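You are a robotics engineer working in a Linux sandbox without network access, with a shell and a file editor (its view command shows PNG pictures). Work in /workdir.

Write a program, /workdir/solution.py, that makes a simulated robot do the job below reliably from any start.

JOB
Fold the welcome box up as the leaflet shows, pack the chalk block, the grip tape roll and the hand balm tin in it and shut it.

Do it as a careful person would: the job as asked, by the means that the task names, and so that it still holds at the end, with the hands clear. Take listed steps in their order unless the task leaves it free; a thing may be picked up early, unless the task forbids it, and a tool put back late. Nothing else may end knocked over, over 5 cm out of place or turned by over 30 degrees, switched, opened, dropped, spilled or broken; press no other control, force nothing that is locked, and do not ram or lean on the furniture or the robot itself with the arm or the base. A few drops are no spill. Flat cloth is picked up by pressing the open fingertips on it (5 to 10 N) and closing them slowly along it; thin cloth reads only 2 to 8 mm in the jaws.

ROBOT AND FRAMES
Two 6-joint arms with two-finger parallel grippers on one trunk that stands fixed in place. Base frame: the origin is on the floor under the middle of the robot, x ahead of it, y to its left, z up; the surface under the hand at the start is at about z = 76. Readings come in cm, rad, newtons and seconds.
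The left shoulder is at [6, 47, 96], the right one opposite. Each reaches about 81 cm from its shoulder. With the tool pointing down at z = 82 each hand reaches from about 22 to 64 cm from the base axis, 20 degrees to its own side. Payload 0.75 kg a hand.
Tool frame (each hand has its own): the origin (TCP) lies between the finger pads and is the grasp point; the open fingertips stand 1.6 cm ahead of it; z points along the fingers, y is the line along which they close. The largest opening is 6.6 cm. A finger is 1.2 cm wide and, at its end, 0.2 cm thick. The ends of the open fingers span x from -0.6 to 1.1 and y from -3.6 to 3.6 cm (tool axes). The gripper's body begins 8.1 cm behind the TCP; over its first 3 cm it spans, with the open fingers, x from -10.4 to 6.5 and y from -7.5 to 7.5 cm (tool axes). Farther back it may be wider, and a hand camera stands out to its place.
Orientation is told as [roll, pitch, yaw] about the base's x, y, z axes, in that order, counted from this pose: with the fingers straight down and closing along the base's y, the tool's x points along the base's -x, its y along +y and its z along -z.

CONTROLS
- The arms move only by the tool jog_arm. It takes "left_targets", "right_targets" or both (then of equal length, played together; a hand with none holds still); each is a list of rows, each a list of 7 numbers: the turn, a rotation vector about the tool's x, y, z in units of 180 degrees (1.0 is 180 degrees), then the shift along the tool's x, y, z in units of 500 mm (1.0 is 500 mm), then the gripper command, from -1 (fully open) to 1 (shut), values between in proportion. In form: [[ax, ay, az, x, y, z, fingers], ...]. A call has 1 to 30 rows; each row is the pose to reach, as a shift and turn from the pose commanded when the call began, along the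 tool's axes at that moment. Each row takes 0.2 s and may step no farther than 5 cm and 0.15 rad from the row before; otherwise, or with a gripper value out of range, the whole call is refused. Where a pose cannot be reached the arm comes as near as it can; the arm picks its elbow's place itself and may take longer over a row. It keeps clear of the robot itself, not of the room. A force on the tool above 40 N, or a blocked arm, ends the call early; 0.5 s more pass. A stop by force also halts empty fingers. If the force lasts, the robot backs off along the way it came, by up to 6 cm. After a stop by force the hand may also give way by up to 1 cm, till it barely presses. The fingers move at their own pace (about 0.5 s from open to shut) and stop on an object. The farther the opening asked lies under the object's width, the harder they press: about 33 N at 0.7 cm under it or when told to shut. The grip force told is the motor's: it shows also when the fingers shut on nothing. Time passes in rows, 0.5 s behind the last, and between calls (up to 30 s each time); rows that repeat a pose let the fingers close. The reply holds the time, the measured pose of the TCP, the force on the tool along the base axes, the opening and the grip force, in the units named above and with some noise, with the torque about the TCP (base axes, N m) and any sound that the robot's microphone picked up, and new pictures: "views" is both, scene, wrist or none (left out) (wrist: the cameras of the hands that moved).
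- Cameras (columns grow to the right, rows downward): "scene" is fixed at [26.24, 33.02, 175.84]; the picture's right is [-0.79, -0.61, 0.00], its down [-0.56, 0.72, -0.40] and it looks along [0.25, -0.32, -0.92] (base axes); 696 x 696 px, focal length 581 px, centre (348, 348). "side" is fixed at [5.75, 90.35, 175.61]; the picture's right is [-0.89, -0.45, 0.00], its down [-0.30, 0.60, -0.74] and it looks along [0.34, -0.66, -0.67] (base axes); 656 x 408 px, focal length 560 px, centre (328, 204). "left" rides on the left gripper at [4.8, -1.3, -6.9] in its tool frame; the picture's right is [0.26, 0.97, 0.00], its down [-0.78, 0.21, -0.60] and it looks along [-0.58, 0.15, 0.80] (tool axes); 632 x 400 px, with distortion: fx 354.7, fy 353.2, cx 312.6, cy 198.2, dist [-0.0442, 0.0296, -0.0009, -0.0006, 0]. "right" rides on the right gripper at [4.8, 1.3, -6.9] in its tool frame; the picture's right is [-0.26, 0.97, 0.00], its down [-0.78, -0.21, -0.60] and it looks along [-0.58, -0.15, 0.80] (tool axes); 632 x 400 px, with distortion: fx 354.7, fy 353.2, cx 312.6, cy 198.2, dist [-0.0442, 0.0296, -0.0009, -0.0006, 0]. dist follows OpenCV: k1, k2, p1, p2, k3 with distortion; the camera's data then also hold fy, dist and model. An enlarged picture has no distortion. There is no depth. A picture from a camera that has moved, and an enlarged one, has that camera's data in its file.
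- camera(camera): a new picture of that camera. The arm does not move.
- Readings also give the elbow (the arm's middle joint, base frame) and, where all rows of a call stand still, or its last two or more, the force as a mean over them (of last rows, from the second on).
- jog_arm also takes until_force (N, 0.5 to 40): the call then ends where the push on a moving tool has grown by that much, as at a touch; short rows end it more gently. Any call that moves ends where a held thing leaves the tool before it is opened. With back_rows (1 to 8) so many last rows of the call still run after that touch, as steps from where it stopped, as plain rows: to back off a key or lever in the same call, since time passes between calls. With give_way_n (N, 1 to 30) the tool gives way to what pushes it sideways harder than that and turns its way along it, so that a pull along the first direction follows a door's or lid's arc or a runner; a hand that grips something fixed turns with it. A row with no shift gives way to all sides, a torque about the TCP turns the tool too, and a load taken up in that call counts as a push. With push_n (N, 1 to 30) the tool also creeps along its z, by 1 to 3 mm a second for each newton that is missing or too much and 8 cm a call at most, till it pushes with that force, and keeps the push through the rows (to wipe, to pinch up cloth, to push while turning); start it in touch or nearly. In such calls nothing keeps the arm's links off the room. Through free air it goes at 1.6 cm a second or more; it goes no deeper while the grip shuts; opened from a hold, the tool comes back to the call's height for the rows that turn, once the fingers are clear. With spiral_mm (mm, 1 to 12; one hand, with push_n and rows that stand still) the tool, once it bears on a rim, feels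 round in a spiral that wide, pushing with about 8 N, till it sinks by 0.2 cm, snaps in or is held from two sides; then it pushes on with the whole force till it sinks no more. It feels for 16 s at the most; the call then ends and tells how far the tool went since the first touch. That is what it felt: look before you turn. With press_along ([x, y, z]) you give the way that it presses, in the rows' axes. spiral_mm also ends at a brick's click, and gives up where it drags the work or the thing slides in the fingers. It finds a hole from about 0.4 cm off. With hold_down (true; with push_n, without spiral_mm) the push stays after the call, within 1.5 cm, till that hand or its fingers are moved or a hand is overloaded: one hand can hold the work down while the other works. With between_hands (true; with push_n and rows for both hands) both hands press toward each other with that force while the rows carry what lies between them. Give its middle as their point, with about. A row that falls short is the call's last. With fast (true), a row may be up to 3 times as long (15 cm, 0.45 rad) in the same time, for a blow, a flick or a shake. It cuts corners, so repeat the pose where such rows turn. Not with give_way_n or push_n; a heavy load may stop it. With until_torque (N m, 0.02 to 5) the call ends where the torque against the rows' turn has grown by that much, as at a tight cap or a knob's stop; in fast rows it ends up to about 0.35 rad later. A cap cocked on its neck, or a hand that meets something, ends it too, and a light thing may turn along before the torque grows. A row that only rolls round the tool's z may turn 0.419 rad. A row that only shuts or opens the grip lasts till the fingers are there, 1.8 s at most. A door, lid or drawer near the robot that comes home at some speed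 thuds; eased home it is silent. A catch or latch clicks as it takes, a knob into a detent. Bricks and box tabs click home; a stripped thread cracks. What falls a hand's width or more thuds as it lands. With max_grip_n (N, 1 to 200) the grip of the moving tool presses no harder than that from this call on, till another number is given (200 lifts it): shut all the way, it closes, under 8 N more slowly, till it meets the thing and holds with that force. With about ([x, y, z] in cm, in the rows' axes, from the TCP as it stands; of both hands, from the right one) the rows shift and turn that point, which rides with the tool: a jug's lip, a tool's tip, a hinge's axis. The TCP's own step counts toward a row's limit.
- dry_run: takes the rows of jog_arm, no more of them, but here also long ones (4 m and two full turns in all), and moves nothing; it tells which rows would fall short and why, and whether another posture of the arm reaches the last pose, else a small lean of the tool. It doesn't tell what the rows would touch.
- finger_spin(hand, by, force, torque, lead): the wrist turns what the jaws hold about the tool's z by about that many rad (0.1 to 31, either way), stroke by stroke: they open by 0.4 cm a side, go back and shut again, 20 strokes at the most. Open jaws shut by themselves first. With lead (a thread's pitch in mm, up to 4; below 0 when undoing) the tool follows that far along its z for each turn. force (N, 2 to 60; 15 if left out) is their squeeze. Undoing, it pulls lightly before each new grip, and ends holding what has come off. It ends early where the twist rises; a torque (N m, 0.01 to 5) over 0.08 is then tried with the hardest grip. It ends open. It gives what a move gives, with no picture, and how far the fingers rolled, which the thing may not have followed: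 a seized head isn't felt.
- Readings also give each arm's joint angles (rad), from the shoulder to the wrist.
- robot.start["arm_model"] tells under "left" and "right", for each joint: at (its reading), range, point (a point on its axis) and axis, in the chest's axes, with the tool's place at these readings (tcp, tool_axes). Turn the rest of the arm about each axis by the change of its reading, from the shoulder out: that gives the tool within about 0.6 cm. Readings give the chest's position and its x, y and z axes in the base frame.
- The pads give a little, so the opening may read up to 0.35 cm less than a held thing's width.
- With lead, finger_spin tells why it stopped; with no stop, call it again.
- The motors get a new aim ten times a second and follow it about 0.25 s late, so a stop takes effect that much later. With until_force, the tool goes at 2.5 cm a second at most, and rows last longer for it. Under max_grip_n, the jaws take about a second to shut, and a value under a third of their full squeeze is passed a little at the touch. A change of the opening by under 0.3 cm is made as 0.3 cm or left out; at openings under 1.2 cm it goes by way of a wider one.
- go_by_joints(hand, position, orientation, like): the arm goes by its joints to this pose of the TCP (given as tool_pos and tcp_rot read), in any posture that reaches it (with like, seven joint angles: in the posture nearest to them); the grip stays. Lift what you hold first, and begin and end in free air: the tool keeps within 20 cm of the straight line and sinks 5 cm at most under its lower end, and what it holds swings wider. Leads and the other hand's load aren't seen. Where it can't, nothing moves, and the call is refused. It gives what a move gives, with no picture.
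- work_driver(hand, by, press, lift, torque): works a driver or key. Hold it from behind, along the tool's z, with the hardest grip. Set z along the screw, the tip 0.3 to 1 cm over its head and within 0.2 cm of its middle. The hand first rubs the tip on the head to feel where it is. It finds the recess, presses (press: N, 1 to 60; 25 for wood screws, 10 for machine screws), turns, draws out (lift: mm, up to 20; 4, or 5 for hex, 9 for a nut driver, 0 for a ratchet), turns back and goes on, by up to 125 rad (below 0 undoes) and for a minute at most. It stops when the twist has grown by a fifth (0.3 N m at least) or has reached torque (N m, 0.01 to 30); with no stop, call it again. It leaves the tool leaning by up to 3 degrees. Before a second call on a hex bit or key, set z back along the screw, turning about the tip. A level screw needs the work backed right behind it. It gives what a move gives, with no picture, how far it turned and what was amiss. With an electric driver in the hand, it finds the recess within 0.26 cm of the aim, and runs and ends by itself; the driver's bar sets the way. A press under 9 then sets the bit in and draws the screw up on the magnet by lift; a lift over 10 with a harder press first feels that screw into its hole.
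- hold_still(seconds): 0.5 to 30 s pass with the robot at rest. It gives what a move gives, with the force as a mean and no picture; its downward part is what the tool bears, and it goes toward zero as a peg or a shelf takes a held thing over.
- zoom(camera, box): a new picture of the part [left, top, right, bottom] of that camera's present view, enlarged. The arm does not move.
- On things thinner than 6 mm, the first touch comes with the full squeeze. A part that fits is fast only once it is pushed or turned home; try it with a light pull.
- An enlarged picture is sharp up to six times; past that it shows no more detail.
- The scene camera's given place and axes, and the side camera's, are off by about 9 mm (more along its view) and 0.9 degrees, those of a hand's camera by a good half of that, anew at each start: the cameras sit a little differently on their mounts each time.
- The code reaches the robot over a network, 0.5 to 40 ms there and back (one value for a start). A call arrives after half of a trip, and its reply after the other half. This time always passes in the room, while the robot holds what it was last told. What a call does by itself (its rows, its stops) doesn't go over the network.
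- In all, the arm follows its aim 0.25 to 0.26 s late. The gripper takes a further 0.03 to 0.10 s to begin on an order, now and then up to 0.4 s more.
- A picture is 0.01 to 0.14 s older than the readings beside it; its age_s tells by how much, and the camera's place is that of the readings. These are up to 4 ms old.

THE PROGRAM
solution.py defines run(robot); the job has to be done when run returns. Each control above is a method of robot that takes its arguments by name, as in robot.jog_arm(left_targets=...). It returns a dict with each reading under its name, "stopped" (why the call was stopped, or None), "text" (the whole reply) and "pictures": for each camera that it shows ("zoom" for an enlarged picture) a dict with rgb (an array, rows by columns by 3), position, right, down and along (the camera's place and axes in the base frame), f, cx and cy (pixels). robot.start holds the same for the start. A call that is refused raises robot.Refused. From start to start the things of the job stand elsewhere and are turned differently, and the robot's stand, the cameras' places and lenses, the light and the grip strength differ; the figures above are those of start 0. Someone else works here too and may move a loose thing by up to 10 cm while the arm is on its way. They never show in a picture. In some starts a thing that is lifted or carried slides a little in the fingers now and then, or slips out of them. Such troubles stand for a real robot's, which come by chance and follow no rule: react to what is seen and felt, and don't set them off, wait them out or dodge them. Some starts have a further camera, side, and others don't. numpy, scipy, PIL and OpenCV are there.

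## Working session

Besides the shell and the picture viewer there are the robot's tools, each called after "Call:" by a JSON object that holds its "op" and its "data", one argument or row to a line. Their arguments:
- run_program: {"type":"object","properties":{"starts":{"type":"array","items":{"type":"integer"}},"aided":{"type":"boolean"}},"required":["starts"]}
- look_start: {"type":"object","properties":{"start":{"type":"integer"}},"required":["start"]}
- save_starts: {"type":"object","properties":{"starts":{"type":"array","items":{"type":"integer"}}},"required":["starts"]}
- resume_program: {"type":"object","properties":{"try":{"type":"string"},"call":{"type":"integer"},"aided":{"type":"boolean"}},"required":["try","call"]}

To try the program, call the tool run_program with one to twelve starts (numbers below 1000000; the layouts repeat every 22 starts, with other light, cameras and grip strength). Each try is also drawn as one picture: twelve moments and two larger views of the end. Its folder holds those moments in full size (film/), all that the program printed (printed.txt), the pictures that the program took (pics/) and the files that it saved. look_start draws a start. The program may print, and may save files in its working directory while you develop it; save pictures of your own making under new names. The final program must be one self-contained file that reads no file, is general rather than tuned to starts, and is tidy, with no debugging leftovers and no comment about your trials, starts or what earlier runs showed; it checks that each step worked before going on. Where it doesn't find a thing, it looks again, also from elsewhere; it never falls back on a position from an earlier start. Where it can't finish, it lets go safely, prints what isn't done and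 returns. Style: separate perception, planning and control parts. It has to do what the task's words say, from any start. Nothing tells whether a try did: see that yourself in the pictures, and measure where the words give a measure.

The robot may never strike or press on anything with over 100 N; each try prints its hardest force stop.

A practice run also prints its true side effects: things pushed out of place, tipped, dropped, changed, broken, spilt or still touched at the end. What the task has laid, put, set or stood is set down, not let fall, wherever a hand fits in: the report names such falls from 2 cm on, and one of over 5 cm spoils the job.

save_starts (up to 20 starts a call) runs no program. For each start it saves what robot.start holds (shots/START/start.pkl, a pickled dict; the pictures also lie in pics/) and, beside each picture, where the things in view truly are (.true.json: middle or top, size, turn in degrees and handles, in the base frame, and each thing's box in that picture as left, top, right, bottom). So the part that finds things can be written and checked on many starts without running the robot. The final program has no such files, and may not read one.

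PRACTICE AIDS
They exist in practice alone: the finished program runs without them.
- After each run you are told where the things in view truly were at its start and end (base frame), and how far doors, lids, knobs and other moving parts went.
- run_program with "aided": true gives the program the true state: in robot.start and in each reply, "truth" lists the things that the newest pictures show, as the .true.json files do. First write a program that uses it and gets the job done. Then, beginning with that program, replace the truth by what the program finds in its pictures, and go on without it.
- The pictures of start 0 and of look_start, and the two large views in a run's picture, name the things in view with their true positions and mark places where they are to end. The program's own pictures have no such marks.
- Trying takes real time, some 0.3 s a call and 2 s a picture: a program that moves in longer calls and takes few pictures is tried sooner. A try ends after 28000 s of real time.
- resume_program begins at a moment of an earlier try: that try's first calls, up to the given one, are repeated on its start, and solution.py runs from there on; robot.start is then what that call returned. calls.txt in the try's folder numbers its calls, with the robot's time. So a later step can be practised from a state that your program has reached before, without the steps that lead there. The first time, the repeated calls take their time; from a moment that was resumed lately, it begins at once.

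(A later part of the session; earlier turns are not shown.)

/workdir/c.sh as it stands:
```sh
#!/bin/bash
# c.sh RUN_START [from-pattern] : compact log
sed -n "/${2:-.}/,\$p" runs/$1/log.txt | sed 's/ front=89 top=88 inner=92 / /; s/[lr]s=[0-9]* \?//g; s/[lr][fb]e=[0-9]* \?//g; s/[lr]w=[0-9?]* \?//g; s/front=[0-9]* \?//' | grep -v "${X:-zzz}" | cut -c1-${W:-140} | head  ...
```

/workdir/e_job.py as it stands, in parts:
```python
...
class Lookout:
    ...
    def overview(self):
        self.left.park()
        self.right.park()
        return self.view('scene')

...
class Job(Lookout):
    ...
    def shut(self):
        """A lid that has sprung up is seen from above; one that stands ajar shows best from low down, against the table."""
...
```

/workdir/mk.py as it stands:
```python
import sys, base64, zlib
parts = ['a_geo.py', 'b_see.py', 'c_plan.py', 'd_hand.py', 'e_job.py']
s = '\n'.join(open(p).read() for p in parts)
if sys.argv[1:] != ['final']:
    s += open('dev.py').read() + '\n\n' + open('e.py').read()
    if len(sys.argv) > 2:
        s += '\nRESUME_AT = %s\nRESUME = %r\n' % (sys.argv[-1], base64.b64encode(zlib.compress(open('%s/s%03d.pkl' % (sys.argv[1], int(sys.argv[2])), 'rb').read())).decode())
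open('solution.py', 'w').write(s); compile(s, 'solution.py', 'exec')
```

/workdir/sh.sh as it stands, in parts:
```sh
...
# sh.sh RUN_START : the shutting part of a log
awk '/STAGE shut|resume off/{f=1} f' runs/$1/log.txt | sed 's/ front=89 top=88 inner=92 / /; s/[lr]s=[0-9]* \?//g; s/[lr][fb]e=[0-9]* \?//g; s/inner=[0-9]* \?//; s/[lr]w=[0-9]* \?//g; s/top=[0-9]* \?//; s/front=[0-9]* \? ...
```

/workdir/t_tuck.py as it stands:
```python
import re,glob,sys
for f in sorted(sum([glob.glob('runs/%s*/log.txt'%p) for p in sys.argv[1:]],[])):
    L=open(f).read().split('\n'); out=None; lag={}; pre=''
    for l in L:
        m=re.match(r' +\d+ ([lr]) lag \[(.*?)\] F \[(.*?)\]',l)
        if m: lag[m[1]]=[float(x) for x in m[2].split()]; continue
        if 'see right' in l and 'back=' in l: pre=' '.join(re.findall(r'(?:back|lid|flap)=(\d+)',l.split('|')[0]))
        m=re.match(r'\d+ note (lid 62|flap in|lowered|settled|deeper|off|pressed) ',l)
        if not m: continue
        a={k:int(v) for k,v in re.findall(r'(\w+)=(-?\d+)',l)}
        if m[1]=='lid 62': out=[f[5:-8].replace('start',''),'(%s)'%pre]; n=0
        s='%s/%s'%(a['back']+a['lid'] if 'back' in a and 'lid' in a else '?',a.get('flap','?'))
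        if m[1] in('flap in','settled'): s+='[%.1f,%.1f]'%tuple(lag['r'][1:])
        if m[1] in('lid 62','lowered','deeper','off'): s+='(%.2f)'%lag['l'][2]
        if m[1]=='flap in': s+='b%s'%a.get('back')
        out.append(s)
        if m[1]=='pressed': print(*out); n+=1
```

Call:
{"op": "resume_program", "data": {
  "try": "084_start67",
  "call": 592,
  "aided": true
}}

```text
start 67: the program ran to its end; ended at 1505 s after 44 calls; force stops 1, the hardest at 40 N; side effects: none; picture: runs/085_start67/film.png
truly, at the start (base frame, cm): welcome box middle [50.7, 19.2, 76.1], turned -27.0 degrees; chalk block middle [34.6, -14.1, 78.3], turned -6.0 degrees; welcome box inside top [50.7, 19.3, 76.3], turned -27.0 degrees; grip tape roll middle [43.5, -15.7, 78.1], turned -10.0 degrees; hand balm tin middle [52.4, -17.3, 78.1], turned -10.0 degrees; goods board middle [43.5, -15.7, 76.4], turned -10.0 degrees; welcome box left front ear middle [36.7, 15.7, 76.1], turned to -0.0 degrees (shut 90.0, open 0.0); welcome box inner wall middle [44.1, 6.5, 76.1], turned to 0.0 degrees (shut 90.0, open 0.0); welcome box wall top middle [45.2, 8.7, 76.1], turned to 0.0 degrees (shut 90.0, open 0.0); welcome box front wall middle [46.4, 10.9, 76.1], turned to -0.0 degrees (shut 90.0, open 0.0); welcome box left side middle [41.1, 24.2, 76.1], turned to 0.0 degrees (shut 90.0, open 0.0); table box left latch middle [63.7, -27.7, 87.9], turned to 148.0 degrees (shut 0.0, open 150.0); welcome box right front ear middle [55.9, 5.8, 76.1], turned to -0.0 degrees (shut 90.0, open 0.0); welcome box left back ear middle [45.3, 32.4, 76.1], turned to 0.0 degrees (shut 90.0, open 0.0); welcome box back wall middle [54.9, 27.5, 76.1], turned to -0.0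 degrees (shut 90.0, open 0.0); welcome box right side middle [60.3, 14.2, 76.1], turned to -0.0 degrees (shut 90.0, open 0.0)
truly, at the end (base frame, cm): welcome box middle [41.0, 19.9, 76.2], turned -9.0 degrees; chalk block middle [41.2, 23.0, 77.7], turned 82.0 degrees; welcome box inside top [41.0, 20.1, 76.3], turned -9.0 degrees; grip tape roll middle [45.1, 18.1, 77.6], turned 31.0 degrees; hand balm tin middle [36.1, 19.6, 77.5], turned 38.0 degrees; welcome box left lid wing middle [32.9, 21.7, 78.5], turned to 87.5 degrees (shut 90.0, open 0.0); welcome box left side middle [32.4, 21.3, 78.3], turned to 89.8 degrees (shut 90.0, open 0.0); welcome box left back ear middle [35.9, 27.7, 78.3], turned to 89.3 degrees (shut 90.0, open 0.0); welcome box lid middle [41.1, 20.6, 80.1], turned to 95.6 degrees (shut 90.0, open 0.0); welcome box back wall middle [42.1, 27.1, 78.3], turned to 87.2 degrees (shut 90.0, open 0.0); welcome box left front ear middle [34.1, 14.1, 78.3], turned to 89.5 degrees (shut 90.0, open 0.0); welcome box wall top middle [40.0, 13.2, 80.4], turned to 95.2 degrees (shut 90.0, open 0.0); welcome box lid flap middle [40.1, 14.0, 78.1], turned to 83.9 degrees (shut 90.0, open 0.0); welcome box inner wall middle [40.0, 13.5, 78.3], turned to 83.9 degrees (shut 90.0, open 0.0); welcome box front wall middle [39.9, 12.8, 78.3], turned to 89.3 degrees (shut 90.0, open 0.0); welcome box right back ear middle [48.2, 25.8, 78.3], turned to 89.3 degrees (shut 90.0, open 0.0)
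truly, parts that move: welcome box left front ear turns from 90 (shut) to 0 (open) degrees: -0 at the start, -10.6 to 134.2 on the way, 89.5 at the end; welcome box inner wall turns from 90 (shut) to 0 (open) degrees: 0 at the start, -1.2 to 107.7 on the way, 83.9 at the end; welcome box wall top turns from 90 (shut) to 0 (open) degrees: 0 at the start, 0 to 159.6 on the way, 95.2 at the end; welcome box front wall turns from 90 (shut) to 0 (open) degrees: -0 at the start, -0.2 to 89.9 on the way, 89.3 at the end; welcome box left side turns from 90 (shut) to 0 (open) degrees: 0 at the start, 0 to 139.4 on the way, 89.8 at the end; table box left latch turns from 0 (shut) to 150 (open) degrees: 148 at the start, 148 to 148 on the way, 148 at the end; welcome box right front ear turns from 90 (shut) to 0 (open) degrees: -0 at the start, -3.9 to 135.3 on the way, 89.5 at the end; welcome box left back ear turns from 90 (shut) to 0 (open) degrees: 0 at the start, -10.5 to 140.9 on the way, 89.3 at the end
```

```bash
cd /workdir; python3 t_tuck.py 085; N=24 W=200 X=" lag \|note" ./c.sh 085_start67 | sed 's/top=[0-9]* \?//g; s/inner=[0-9]* \?//g'
```

```text
085_67 (44 25 44) 152/43(-0.23) 156/108[0.2,0.4]b84 160/110(-0.00) 164/110(0.03) 168/109(0.05) 168/109[0.0,0.1] 169/109(0.29) 177/89(-0.24) 182/85
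resume off [0.8  0.38 0.  ] 0 {}
599 t1432 see right ok d[ 0.06 -0.03  0.02] [160 161] [41.  19.6 -8.9] back=44 lid=25 flap=44 | true [41.0, 20.0] -9.0  back=43 
633 t1496 see scene ok [264 269] [40.9 19.6 -8.9] back=86 lid=93? flap=66? | true [41.0, 19.9] -9.0  
635 t1503 see left ok [262 266] [41.  19.5 -9. ] back=87 lid=95 flap=55? | true [41.0, 19.9] -9.0  lid=96 back=87 flap=84 front=89 
636 over  lid=96 back=87 flap=84 
```

```bash
cd /workdir && cat > e.py <<'E'
def trial(job):
    global touching
    old = touching
    touching = lambda box, tilt, y, z, *a: old(box, tilt, y + OFF[0], z + OFF[1], *a)
    job.shut(); overview(job)
OFF = 0.0, -0.45
E
python3 mk.py runs/084_start67 592
```

```text
(no output)
```

Call:
{"op": "resume_program", "data": {
  "try": "084_start67",
  "call": 592,
  "aided": true
}}

```text
start 67: the program ran to its end; ended at 1507 s after 46 calls; force stops 0; side effects: none; picture: runs/086_start67/film.png
truly, at the start (base frame, cm): welcome box middle [50.7, 19.2, 76.1], turned -27.0 degrees; chalk block middle [34.6, -14.1, 78.3], turned -6.0 degrees; welcome box inside top [50.7, 19.3, 76.3], turned -27.0 degrees; grip tape roll middle [43.5, -15.7, 78.1], turned -10.0 degrees; hand balm tin middle [52.4, -17.3, 78.1], turned -10.0 degrees; goods board middle [43.5, -15.7, 76.4], turned -10.0 degrees; welcome box left front ear middle [36.7, 15.7, 76.1], turned to -0.0 degrees (shut 90.0, open 0.0); welcome box inner wall middle [44.1, 6.5, 76.1], turned to 0.0 degrees (shut 90.0, open 0.0); welcome box wall top middle [45.2, 8.7, 76.1], turned to 0.0 degrees (shut 90.0, open 0.0); welcome box front wall middle [46.4, 10.9, 76.1], turned to -0.0 degrees (shut 90.0, open 0.0); welcome box left side middle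 [41.1, 24.2, 76.1], turned to 0.0 degrees (shut 90.0, open 0.0); table box left latch middle [63.7, -27.7, 87.9], turned to 148.0 degrees (shut 0.0, open 150.0); welcome box right front ear middle [55.9, 5.8, 76.1], turned to -0.0 degrees (shut 90.0, open 0.0); welcome box left back ear middle [45.3, 32.4, 76.1], turned to 0.0 degrees (shut 90.0, open 0.0); welcome box back wall middle [54.9, 27.5, 76.1], turned to -0.0 degrees (shut 90.0, open 0.0); welcome box right side middle [60.3, 14.2, 76.1], turned to -0.0 degrees (shut 90.0, open 0.0)
truly, at the end (base frame, cm): welcome box middle [40.9, 19.6, 76.2], turned -8.0 degrees; chalk block middle [41.1, 22.7, 77.7], turned 82.0 degrees; welcome box inside top [40.9, 19.8, 76.3], turned -8.0 degrees; grip tape roll middle [44.9, 17.8, 77.6], turned 32.0 degrees; hand balm tin middle [35.9, 19.3, 77.5], turned 38.0 degrees; welcome box left lid wing middle [32.7, 21.3, 78.5], turned to 87.5 degrees (shut 90.0, open 0.0); welcome box left back ear middle [35.7, 27.3, 78.3], turned to 89.3 degrees (shut 90.0, open 0.0); welcome box left side middle [32.3, 20.9, 78.3], turned to 89.8 degrees (shut 90.0, open 0.0); welcome box lid middle [41.0, 20.3, 80.1], turned to 95.6 degrees (shut 90.0, open 0.0); welcome box back wall middle [41.9, 26.8, 78.3], turned to 87.2 degrees (shut 90.0, open 0.0); welcome box wall top middle [39.9, 12.8, 80.4], turned to 95.2 degrees (shut 90.0, open 0.0); welcome box lid flap middle [40.0, 13.7, 78.1], turned to 83.9 degrees (shut 90.0, open 0.0); welcome box inner wall middle [39.9, 13.2, 78.3], turned to 83.9 degrees (shut 90.0, open 0.0); welcome box front wall middle [39.8, 12.5, 78.3], turned to 89.3 degrees (shut 90.0, open 0.0); welcome box right lid wing middle [49.1, 19.0, 78.5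], turned to 89.0 degrees (shut 90.0, open 0.0); welcome box right side middle [49.4, 18.4, 78.3], turned to 89.8 degrees (shut 90.0, open 0.0)
truly, parts that move: welcome box left front ear turns from 90 (shut) to 0 (open) degrees: -0 at the start, -0 to 89.5 on the way, 89.5 at the end; welcome box inner wall turns from 90 (shut) to 0 (open) degrees: 0 at the start, 0 to 83.9 on the way, 83.9 at the end; welcome box wall top turns from 90 (shut) to 0 (open) degrees: 0 at the start, 0 to 95.3 on the way, 95.2 at the end; welcome box front wall turns from 90 (shut) to 0 (open) degrees: -0 at the start, -0 to 89.4 on the way, 89.3 at the end; welcome box left side turns from 90 (shut) to 0 (open) degrees: 0 at the start, 0 to 89.8 on the way, 89.8 at the end; table box left latch turns from 0 (shut) to 150 (open) degrees: 148 at the start, 148 to 148 on the way, 148 at the end; welcome box right front ear turns from 90 (shut) to 0 (open) degrees: -0 at the start, -0 to -0 on the way, -0 at the end; welcome box left back ear turns from 90 (shut) to 0 (open) degrees: 0 at the start, 0 to 90.1 on the way, 89.3 at the end
```

```bash
cd /workdir; python3 t_tuck.py 086; N=24 W=200 X=" lag \|note" ./c.sh 086_start67 | sed 's/top=[0-9]* \?//g; s/inner=[0-9]* \?//g'; sed -i 's/^OFF = .*/OFF = 0.35, 0.35/' e.py; python3 mk.py runs/084_start67 592
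```

```text
086_67 (44 25 44) 152/43(-0.26) 156/110[0.3,0.3]b84 160/111(-0.00) 164/109(-0.04) 168/111(-0.01) 168/118[0.4,1.1] 168/120(0.28) 177/89(-0.26) 183/84
resume off [0.8  0.38 0.  ] 0 {}
599 t1432 see right ok d[ 0.05 -0.04  0.02] [159 162] [41.  19.6 -8.9] back=44 lid=25 flap=44 | true [41.0, 20.0] -9.0  back=43 
635 t1498 see scene ok [307 313] [40.8 19.2 -8.5] back=86 lid=94 flap=64? | true [40.9, 19.6] -8.0  
637 t1505 see left ok [264 270] [40.8 19.2 -8.6] back=87 lid=95 flap=85? | true [40.9, 19.6] -8.0  lid=96 back=87 flap=84 front=89 
638 over  lid=96 back=87 flap=84 
```

Call:
{"op": "resume_program", "data": {
  "try": "084_start67",
  "call": 592,
  "aided": true
}}

```text
start 67: the program ran to its end; ended at 1505 s after 44 calls; force stops 0; side effects: none; picture: runs/087_start67/film.png
truly, at the start (base frame, cm): welcome box middle [50.7, 19.2, 76.1], turned -27.0 degrees; chalk block middle [34.6, -14.1, 78.3], turned -6.0 degrees; welcome box inside top [50.7, 19.3, 76.3], turned -27.0 degrees; grip tape roll middle [43.5, -15.7, 78.1], turned -10.0 degrees; hand balm tin middle [52.4, -17.3, 78.1], turned -10.0 degrees; goods board middle [43.5, -15.7, 76.4], turned -10.0 degrees; welcome box left front ear middle [36.7, 15.7, 76.1], turned to -0.0 degrees (shut 90.0, open 0.0); welcome box inner wall middle [44.1, 6.5, 76.1], turned to 0.0 degrees (shut 90.0, open 0.0); welcome box wall top middle [45.2, 8.7, 76.1], turned to 0.0 degrees (shut 90.0, open 0.0); welcome box front wall middle [46.4, 10.9, 76.1], turned to -0.0 degrees (shut 90.0, open 0.0); welcome box left side middle [41.1, 24.2, 76.1], turned to 0.0 degrees (shut 90.0, open 0.0); table box left latch middle [63.7, -27.7, 87.9], turned to 148.0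 degrees (shut 0.0, open 150.0); welcome box right front ear middle [55.9, 5.8, 76.1], turned to -0.0 degrees (shut 90.0, open 0.0); welcome box left back ear middle [45.3, 32.4, 76.1], turned to 0.0 degrees (shut 90.0, open 0.0); welcome box back wall middle [54.9, 27.5, 76.1], turned to -0.0 degrees (shut 90.0, open 0.0); welcome box right side middle [60.3, 14.2, 76.1], turned to -0.0 degrees (shut 90.0, open 0.0)
truly, at the end (base frame, cm): welcome box middle [41.2, 20.0, 76.2], turned -8.0 degrees; chalk block middle [41.4, 23.1, 77.7], turned 82.0 degrees; welcome box inside top [41.2, 20.1, 76.3], turned -8.0 degrees; grip tape roll middle [45.3, 18.1, 77.6], turned 31.0 degrees; hand balm tin middle [36.3, 19.6, 77.5], turned 38.0 degrees; welcome box left lid wing middle [33.1, 21.7, 78.5], turned to 87.5 degrees (shut 90.0, open 0.0); welcome box left side middle [32.6, 21.2, 78.3], turned to 89.8 degrees (shut 90.0, open 0.0); welcome box left back ear middle [36.0, 27.6, 78.3], turned to 89.3 degrees (shut 90.0, open 0.0); welcome box lid middle [41.3, 20.7, 80.1], turned to 95.3 degrees (shut 90.0, open 0.0); welcome box back wall middle [42.3, 27.1, 78.3], turned to 87.2 degrees (shut 90.0, open 0.0); welcome box wall top middle [40.2, 13.2, 80.4], turned to 95.2 degrees (shut 90.0, open 0.0); welcome box lid flap middle [40.3, 14.0, 78.1], turned to 84.1 degrees (shut 90.0, open 0.0); welcome box inner wall middle [40.2, 13.6, 78.3], turned to 83.9 degrees (shut 90.0, open 0.0); welcome box front wall middle [40.1, 12.9, 78.3], turned to 89.3 degrees (shut 90.0, open 0.0); welcome box right lid wing middle [49.4, 19.3, 78.5], turned to 89.3 degrees (shut 90.0, open 0.0); welcome box right side middle [49.8, 18.7, 78.3], turned to 89.8 degrees (shut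 90.0, open 0.0)
truly, parts that move: welcome box left front ear turns from 90 (shut) to 0 (open) degrees: -0 at the start, -0 to 89.5 on the way, 89.5 at the end; welcome box inner wall turns from 90 (shut) to 0 (open) degrees: 0 at the start, 0 to 83.9 on the way, 83.9 at the end; welcome box wall top turns from 90 (shut) to 0 (open) degrees: 0 at the start, 0 to 95.3 on the way, 95.2 at the end; welcome box front wall turns from 90 (shut) to 0 (open) degrees: -0 at the start, -0 to 89.4 on the way, 89.3 at the end; welcome box left side turns from 90 (shut) to 0 (open) degrees: 0 at the start, 0 to 89.8 on the way, 89.8 at the end; table box left latch turns from 0 (shut) to 150 (open) degrees: 148 at the start, 148 to 148 on the way, 148 at the end; welcome box right front ear turns from 90 (shut) to 0 (open) degrees: -0 at the start, -0 to -0 on the way, -0 at the end; welcome box left back ear turns from 90 (shut) to 0 (open) degrees: 0 at the start, 0 to 90.1 on the way, 89.3 at the end
```

```bash
cd /workdir; python3 t_tuck.py 087; N=24 W=200 X=" lag \|note" ./c.sh 087_start67 | sed 's/top=[0-9]* \?//g; s/inner=[0-9]* \?//g'
```

```text
087_67 (44 25 44) 154/43(-0.24) 156/113[0.1,0.3]b84 158/114(0.17) 163/116(0.14) 167/117(0.16) 167/117[0.1,0.0] 169/120(0.21) 177/88(-0.26) 180/86
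resume off [0.8  0.38 0.  ] 0 {}
599 t1432 see right ok d[ 0.05 -0.04  0.02] [158 158] [41.  19.6 -8.9] back=44 lid=25 flap=44 | true [41.0, 20.0] -9.0  back=43 
633 t1495 see scene ok [270 273] [41.2 19.6 -8.7] back=86 lid=95? flap=63? | true [41.2, 20.0] -8.0  
635 t1503 see left ok [270 273] [41.2 19.5 -8.8] back=87 lid=95 flap=70? | true [41.2, 20.0] -8.0  lid=95 back=87 flap=84 front=89 
636 over  lid=95 back=87 flap=84 
```

```bash
cd /workdir && ls && wc -l a_geo.py b_see.py c_plan.py d_hand.py e_job.py dev.py mk.py && cat mk.py && cat e.py
```

```text
a_geo.py
b_see.py
b_see_old.py
bends.py
c.sh
c_plan.py
cal0.py
crop.py
d_hand.py
dev.py
e.py
e_job.py
e_roll.py
e_shut.py
fin.sh
fit0.py
fitarm.py
geo.py
lg.sh
lib0.py
lib1.py
log.txt
mk.py
mk.sh
montage.py
old
p.py
pics
pin.py
pin2.py
plot.py
rect.py
runs
sh.sh
shots
sm.sh
solution.py
start0
sub.py
t2.py
t3.py
t_clear.py
t_col.py
t_data.py
t_find.py
t_force.py
t_force2.py
t_force3.py
t_g3.py
t_g4.py
t_goods.py
t_goods2.py
t_log.py
t_obs.py
t_pin.py
t_plan.py
t_reach.py
t_rep.py
t_see.py
t_shut.py
t_tuck.py
top.py
v
   337 a_geo.py
   491 b_see.py
   458 c_plan.py
   155 d_hand.py
   520 e_job.py
   149 dev.py
     8 mk.py
  2118 total
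import sys, base64, zlib
parts = ['a_geo.py', 'b_see.py', 'c_plan.py', 'd_hand.py', 'e_job.py']
s = '\n'.join(open(p).read() for p in parts)
if sys.argv[1:] != ['final']:
    s += open('dev.py').read() + '\n\n' + open('e.py').read()
    if len(sys.argv) > 2:
        s += '\nRESUME_AT = %s\nRESUME = %r\n' % (sys.argv[-1], base64.b64encode(zlib.compress(open('%s/s%03d.pkl' % (sys.argv[1], int(sys.argv[2])), 'rb').read())).decode())
open('solution.py', 'w').write(s); compile(s, 'solution.py', 'exec')
def trial(job):
    global touching
    old = touching
    touching = lambda box, tilt, y, z, *a: old(box, tilt, y + OFF[0], z + OFF[1], *a)
    job.shut(); overview(job)
OFF = 0.35, 0.35
```

```bash
cd /workdir; cat dev.py
```

```text
# ---------------- development harness ----------------
import pickle, base64, zlib
np.set_printoptions(precision=2, suppress=True, linewidth=200)
TRUE = {'left side': 'left side', 'right side': 'right side', 'front wall': 'front', 'wall top': 'top', 'inner wall': 'inner',
        'back wall': 'back', 'lid': 'lid', 'lid flap': 'flap', 'left lid wing': 'left wing', 'right lid wing': 'right wing'}
SHORT = {n: (''.join(w[0] for w in n.split()) if ' ' in n else n) for n in FLAPS}
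import builtins
LOG = open('log.txt', 'w')
def print(*a, **k): builtins.print(*a, file=LOG, flush=True, **k)
class Spy:
    def __init__(s, robot, n=0):
        s.t = 0; s.gaps = {}; s.r, s.start, s.Refused, s.n, s.last, s.log = robot, robot.start, robot.Refused, n, robot.start, []
    def __getattr__(s, k):
        f = getattr(s.r, k)
        def call(**kw):
            r = s.last = f(**kw); s.n += 1; s.t = r.get('t', s.t)
            if 'left_grip_width' in r: s.gaps = {a: b for a, b in r.items() if a not in ('pictures', 'truth', 'text')}
            for l in r['text'].split('\n'):
                if not l.startswith(('t:', 'left_', 'right_', 'chest', 'left joints allow', 'right joints allow', 'stops so far')) and l.strip() and k not in ('camera', 'zoom'): print('  >>', s.n, l[:220])
            return r
        return call
def true_angles(r):
    return {TRUE.get(t['name'][12:], t['name'][12:]): t['now'] for t in r.get('truth', []) if 'now' in t and t['name'].startswith('welcome')}
def fmt(a): return ' '.join('%s=%.0f' % (SHORT[k], v) for k, v in a.items() if abs(v) > 1.5)
KEEP = [True]
_observe = Tracker.observe
def observe(self, view):
    self.drawing = None; camera = view.camera
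    if KEEP[0]: pickle.dump((self.state, self.cover, self.strayed, self.loose, SPY.last, {h: m.__dict__ for h, m in self.models.items()}, SPY.gaps), open('o%03d.pkl' % SPY.n, 'wb'))
    def tip(): return (self.models[camera].tip(view.joints)[0] - self.box.origin) @ self.box.axes
    t0 = tip() if camera == 'right' else 0
    ok = _observe(self, view); moved = ' d%s' % (tip() - t0) if camera == 'right' else ''; im = view.rgb[:, :, ::-1].copy(); r = SPY.last
    if self.drawing:
        for u, s, m in zip(*self.drawing[:3]):
            if s: cv2.circle(im, (int(u[0] + .5), int(u[1] + .5)), 1, (0, 255, 0) if m else (0, 0, 255), -1)
    cv2.imwrite('k%03d.jpg' % SPY.n, im)
    tb = [t for t in r.get('truth', []) if t['name'] == 'welcome box']
    print('%d t%.0f see %s %s %s' % (SPY.n, SPY.t, camera, ('ok' if ok else 'FAIL') + moved, np.sum(list(self.support.values()), 0)), self.state[self.POSE].round(1),
          ' '.join('%s=%.0f%s' % (SHORT[k], v, '?' if self.doubt(k) > 3 else '') for k, v in self.box.angles.items() if abs(v) > 1.5),
          *(['| true', tb[0]['centre'][:2], tb[0]['yaw'], 'tilt%s' % tb[0]['tilt'] if tb[0]['tilt'] else ''] if tb else []), fmt(true_angles(r)))
    return ok
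Tracker.observe = observe
_follow = Hand.follow
VERBOSE = [True]
def follow(self, steps, pace=1.0, wait=0, **o):
    ok = _follow(self, steps, pace, wait, **o); r = self.reply
    SPY.log.append((self.name, self.q, self.band, self.force, self.aim, self.model.read_joints(r), r[self.name + '_wrist_force'], r[self.name + '_moment']))
    if VERBOSE[0] and pace < 3: print('   %d %s lag' % (SPY.n, self.name[0]), self.lag, 'F', r[self.name + '_wrist_force'], 'w', self.gap, 'gf', self.squeeze)
    return ok
Hand.follow = follow
def note(self, what, cam='left'):
    r = SPY.camera(camera=cam); cv2.imwrite('k%03d.jpg' % SPY.n, r['pictures'][cam]['rgb'][:, :, ::-1].copy())
    tb = [t for t in r.get('truth', []) if t['name'] == 'welcome box']
    print('%d note %s' % (SPY.n, what), *([tb[0]['centre'], tb[0]['yaw'], tb[0]['tilt']] if tb else []), fmt(true_angles(r)))
Job.note = note
def overview(job, what='', rad=20):
    c = SPY.start['pictures']['scene'] if 'scene' in SPY.start.get('pictures', {}) else job.scene0
    X = job.box.at(0, 2, 3); P = picture_pose(c); l = (X - P[0]) @ P[1]; u = l[:2] / l[2] * c['f'] + c['cx']; k = c['f'] * rad / norm(X - c['position'])
    r = SPY.zoom(camera='scene', box=[int(max(0, u[0] - k)), int(max(0, u[1] - k)), int(min(696, u[0] + k)), int(min(696, u[1] + k))])
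    cv2.imwrite('k%03d.jpg' % SPY.n, r['pictures']['zoom']['rgb'][:, :, ::-1].copy())
    print('%d over %s' % (SPY.n, what), fmt(true_angles(r)))
def save(job, tag):
    keep = [(o, o.robot) for o in (job, job.left, job.right)]
    for o, _ in keep: o.robot = None
    reps = job.left.reply, job.right.reply
    for h in (job.left, job.right): h.reply = {k: v for k, v in h.reply.items() if k not in ('pictures', 'truth')}
    job.tracker.drawing = None
    def plain(o): return {k: ({n: (*g.place, g.yaw) for n, g in v.items()} if k == 'goods' else v) for k, v in o.__dict__.items() if k not in ('model', 'models', 'left', 'right', 'tracker', 'robot') and not callable(v)}
    pickle.dump([plain(o) for o in (job, job.left, job.right, job.left.model, job.right.model, job.tracker)], open('s%03d.pkl' % SPY.n, 'wb'))
    for o, r in keep: o.robot = r
    job.left.reply, job.right.reply = reps
    if tag: print('== SAVED', SPY.n, tag)
def begin(robot):
    global SPY
    SPY = Spy(robot, globals().get('RESUME_AT', 0))
    if 'RESUME' not in globals():
        job = Job(SPY); job.scene0 = {k: v for k, v in robot.start['pictures']['scene'].items() if k != 'rgb'}; return job
    objs = [c.__new__(c) for c in (Job, Hand, Hand, ArmModel, ArmModel, Tracker)]
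    for o, d in zip(objs, pickle.loads(zlib.decompress(base64.b64decode(RESUME)))): o.__dict__.update(d)
    job, l, r, lm, rm, tr = objs
    job.left, job.right, job.tracker, l.model, r.model, tr.models = l, r, tr, lm, rm, {'left': lm, 'right': rm}
    job.robot = l.robot = r.robot = SPY
    for h in (l, r): h.__dict__.setdefault('jarred', False); h.__dict__.setdefault('parked', False); h.__dict__.setdefault('clicks', 0)
    job.goods = {n: Good(n, *v) for n, v in job.__dict__.get('goods', {}).items()}
    tr.__dict__.setdefault('locked', ()); job.__dict__.setdefault('fallen', set())
    t = truth_box(job); off = {k: round(v - job.box.angles[k]) for k, v in t.angles.items() if abs(v - job.box.angles[k]) > 6 and k not in ('top', 'inner')}
    print('resume off', t.origin - job.box.origin, round(t.yaw - job.box.yaw), off)
    if not globals().get('LAX') and (off or norm(t.origin - job.box.origin) > 1.8): raise SystemExit('diverged')
    return job
_run = run
def whole(job):
    global Job
    cls = Job; Job = lambda robot: job
    try: _run(job.robot)
    finally: Job = cls
def run(robot):
    job = begin(robot)
    try: trial(job)
    except Exception:
        import traceback; print(traceback.format_exc()[-900:])
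    finally: pickle.dump(SPY.log, open('log.pkl', 'wb'))
def probe(job, jaws, n, tag=''):
    hand = job.left; a, m = hand.actual, hand.meant
    r = SPY.camera(camera='left'); cv2.imwrite('k%03d.jpg' % SPY.n, r['pictures']['left']['rgb'][:, :, ::-1].copy())
    t = [t for t in r['truth'] if t['name'] == 'welcome box']; c = np.array(t[0]['centre']) if t else np.zeros(3)
    if not hasattr(jaws, 'c0'): jaws.c0 = c
    y = a.axes[:, 1] * np.sign(a.axes[:, 1] @ jaws.out); A = a.tip - y * hand.gap / 2 - jaws.pivot; B = a.tip + y * hand.gap / 2 - jaws.pivot
    print('  %d %s A %.2f %.2f B %.2f %.2f tl %.1f w %.2f/%.2f gf %.1f Fz %.0f box %.1f' % (SPY.n, tag, A @ jaws.out, A[2] + .15, B @ jaws.out, B[2] + .15,
          np.degrees(turn_vector(a.axes @ m.axes.T) @ jaws.axis), hand.gap, hand.opening, hand.squeeze, hand.reply['left_wrist_force'][2], (c - jaws.c0) @ jaws.out), fmt({k: v for k, v in true_angles(r).items() if k in n}))

def truth_box(job):
    """the true box in the estimate's frame (dev only)"""
    ang, tb = {}, None
    for cam in ('scene', 'left'):
        r = SPY.camera(camera=cam); ang.update(true_angles(r))
        tb = next((t for t in r.get('truth', []) if t['name'] == 'welcome box'), tb)
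    return Box(tb['centre'][0] + 0.8, tb['centre'][1], tb['yaw'], {**job.box.angles, **ang})
def resync(job):
    for h in (job.left, job.right):
        h.reply = SPY.start; h.opening = OPEN; h.place_by_joints(*h.model.read_pose(SPY.start))
    job.tracker.expect(truth_box(job), 0.5, stirred=1.0); job.inspect(job.box.at(0, -3))
_inspect = Job.inspect
def inspect(self, *a, **k):
    _inspect(self, *a, **k); save(self, None)
Job.inspect = inspect
def multi(job, what, cams=('side', 'scene', 'left'), names=('back', 'lid', 'flap', 'left wing', 'right wing', 'top')):
    ang, tb = {}, None
    for cam in cams:
        r = SPY.camera(camera=cam); ang.update(true_angles(r))
        tb = next((t for t in r.get('truth', []) if t['name'] == 'welcome box'), tb)
        if cam == cams[0]: n = SPY.n; cv2.imwrite('k%03d.jpg' % n, r['pictures'][cam]['rgb'][:, :, ::-1].copy())
    print('%d note %s' % (n, what), *([tb['centre'], tb['yaw'], tb['tilt']] if tb else []), ' '.join('%s=%.0f' % (SHORT[k], ang[k]) for k in names if k in ang))
Job.multi = multi

_attempt = Job.attempt
def attempt(self, stage):
    print('== STAGE', stage.__name__, SPY.n, 't%.0f' % SPY.t); save(self, None) if self.left.aim else 0
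    return _attempt(self, stage)
Job.attempt = attempt
_sight = Job.sight
def sight(self, view, name, near, spread, *more):
    g = _sight(self, view, name, near, spread, *more); im = view.rgb[:, :, ::-1].copy()
    t = [t for t in SPY.last.get('truth', []) if t['name'] == name]
    if g: cv2.polylines(im, [np.round(cv2.convexHull(view.project(self.tracker.pose_of(view), g.corners).astype('f4')) * 16).astype('i4')], True, (0, 255, 0), 1, cv2.LINE_AA, 4)
    cv2.imwrite('g%03d%s.jpg' % (SPY.n, name[0]), im); pickle.dump((view.rgb, view.hidden, view.focal, view.centre, self.tracker.pose_of(view), near, spread), open('g%03d%s.pkl' % (SPY.n, name[0]), 'wb'))
    print(SPY.n, 'sight', view.camera, name[:5], *((g.place, '%.0f' % g.yaw + ' T%d' % g.tumble * bool(g.tumble), 'box', ((g.place - self.box.origin) @ self.box.axes)[:2]) if g else ('NONE',)), *(('| true', t[0]['centre'], t[0]['yaw'], t[0]['tilt'] or '') if t else ()))
    return g
Job.sight = sight
```

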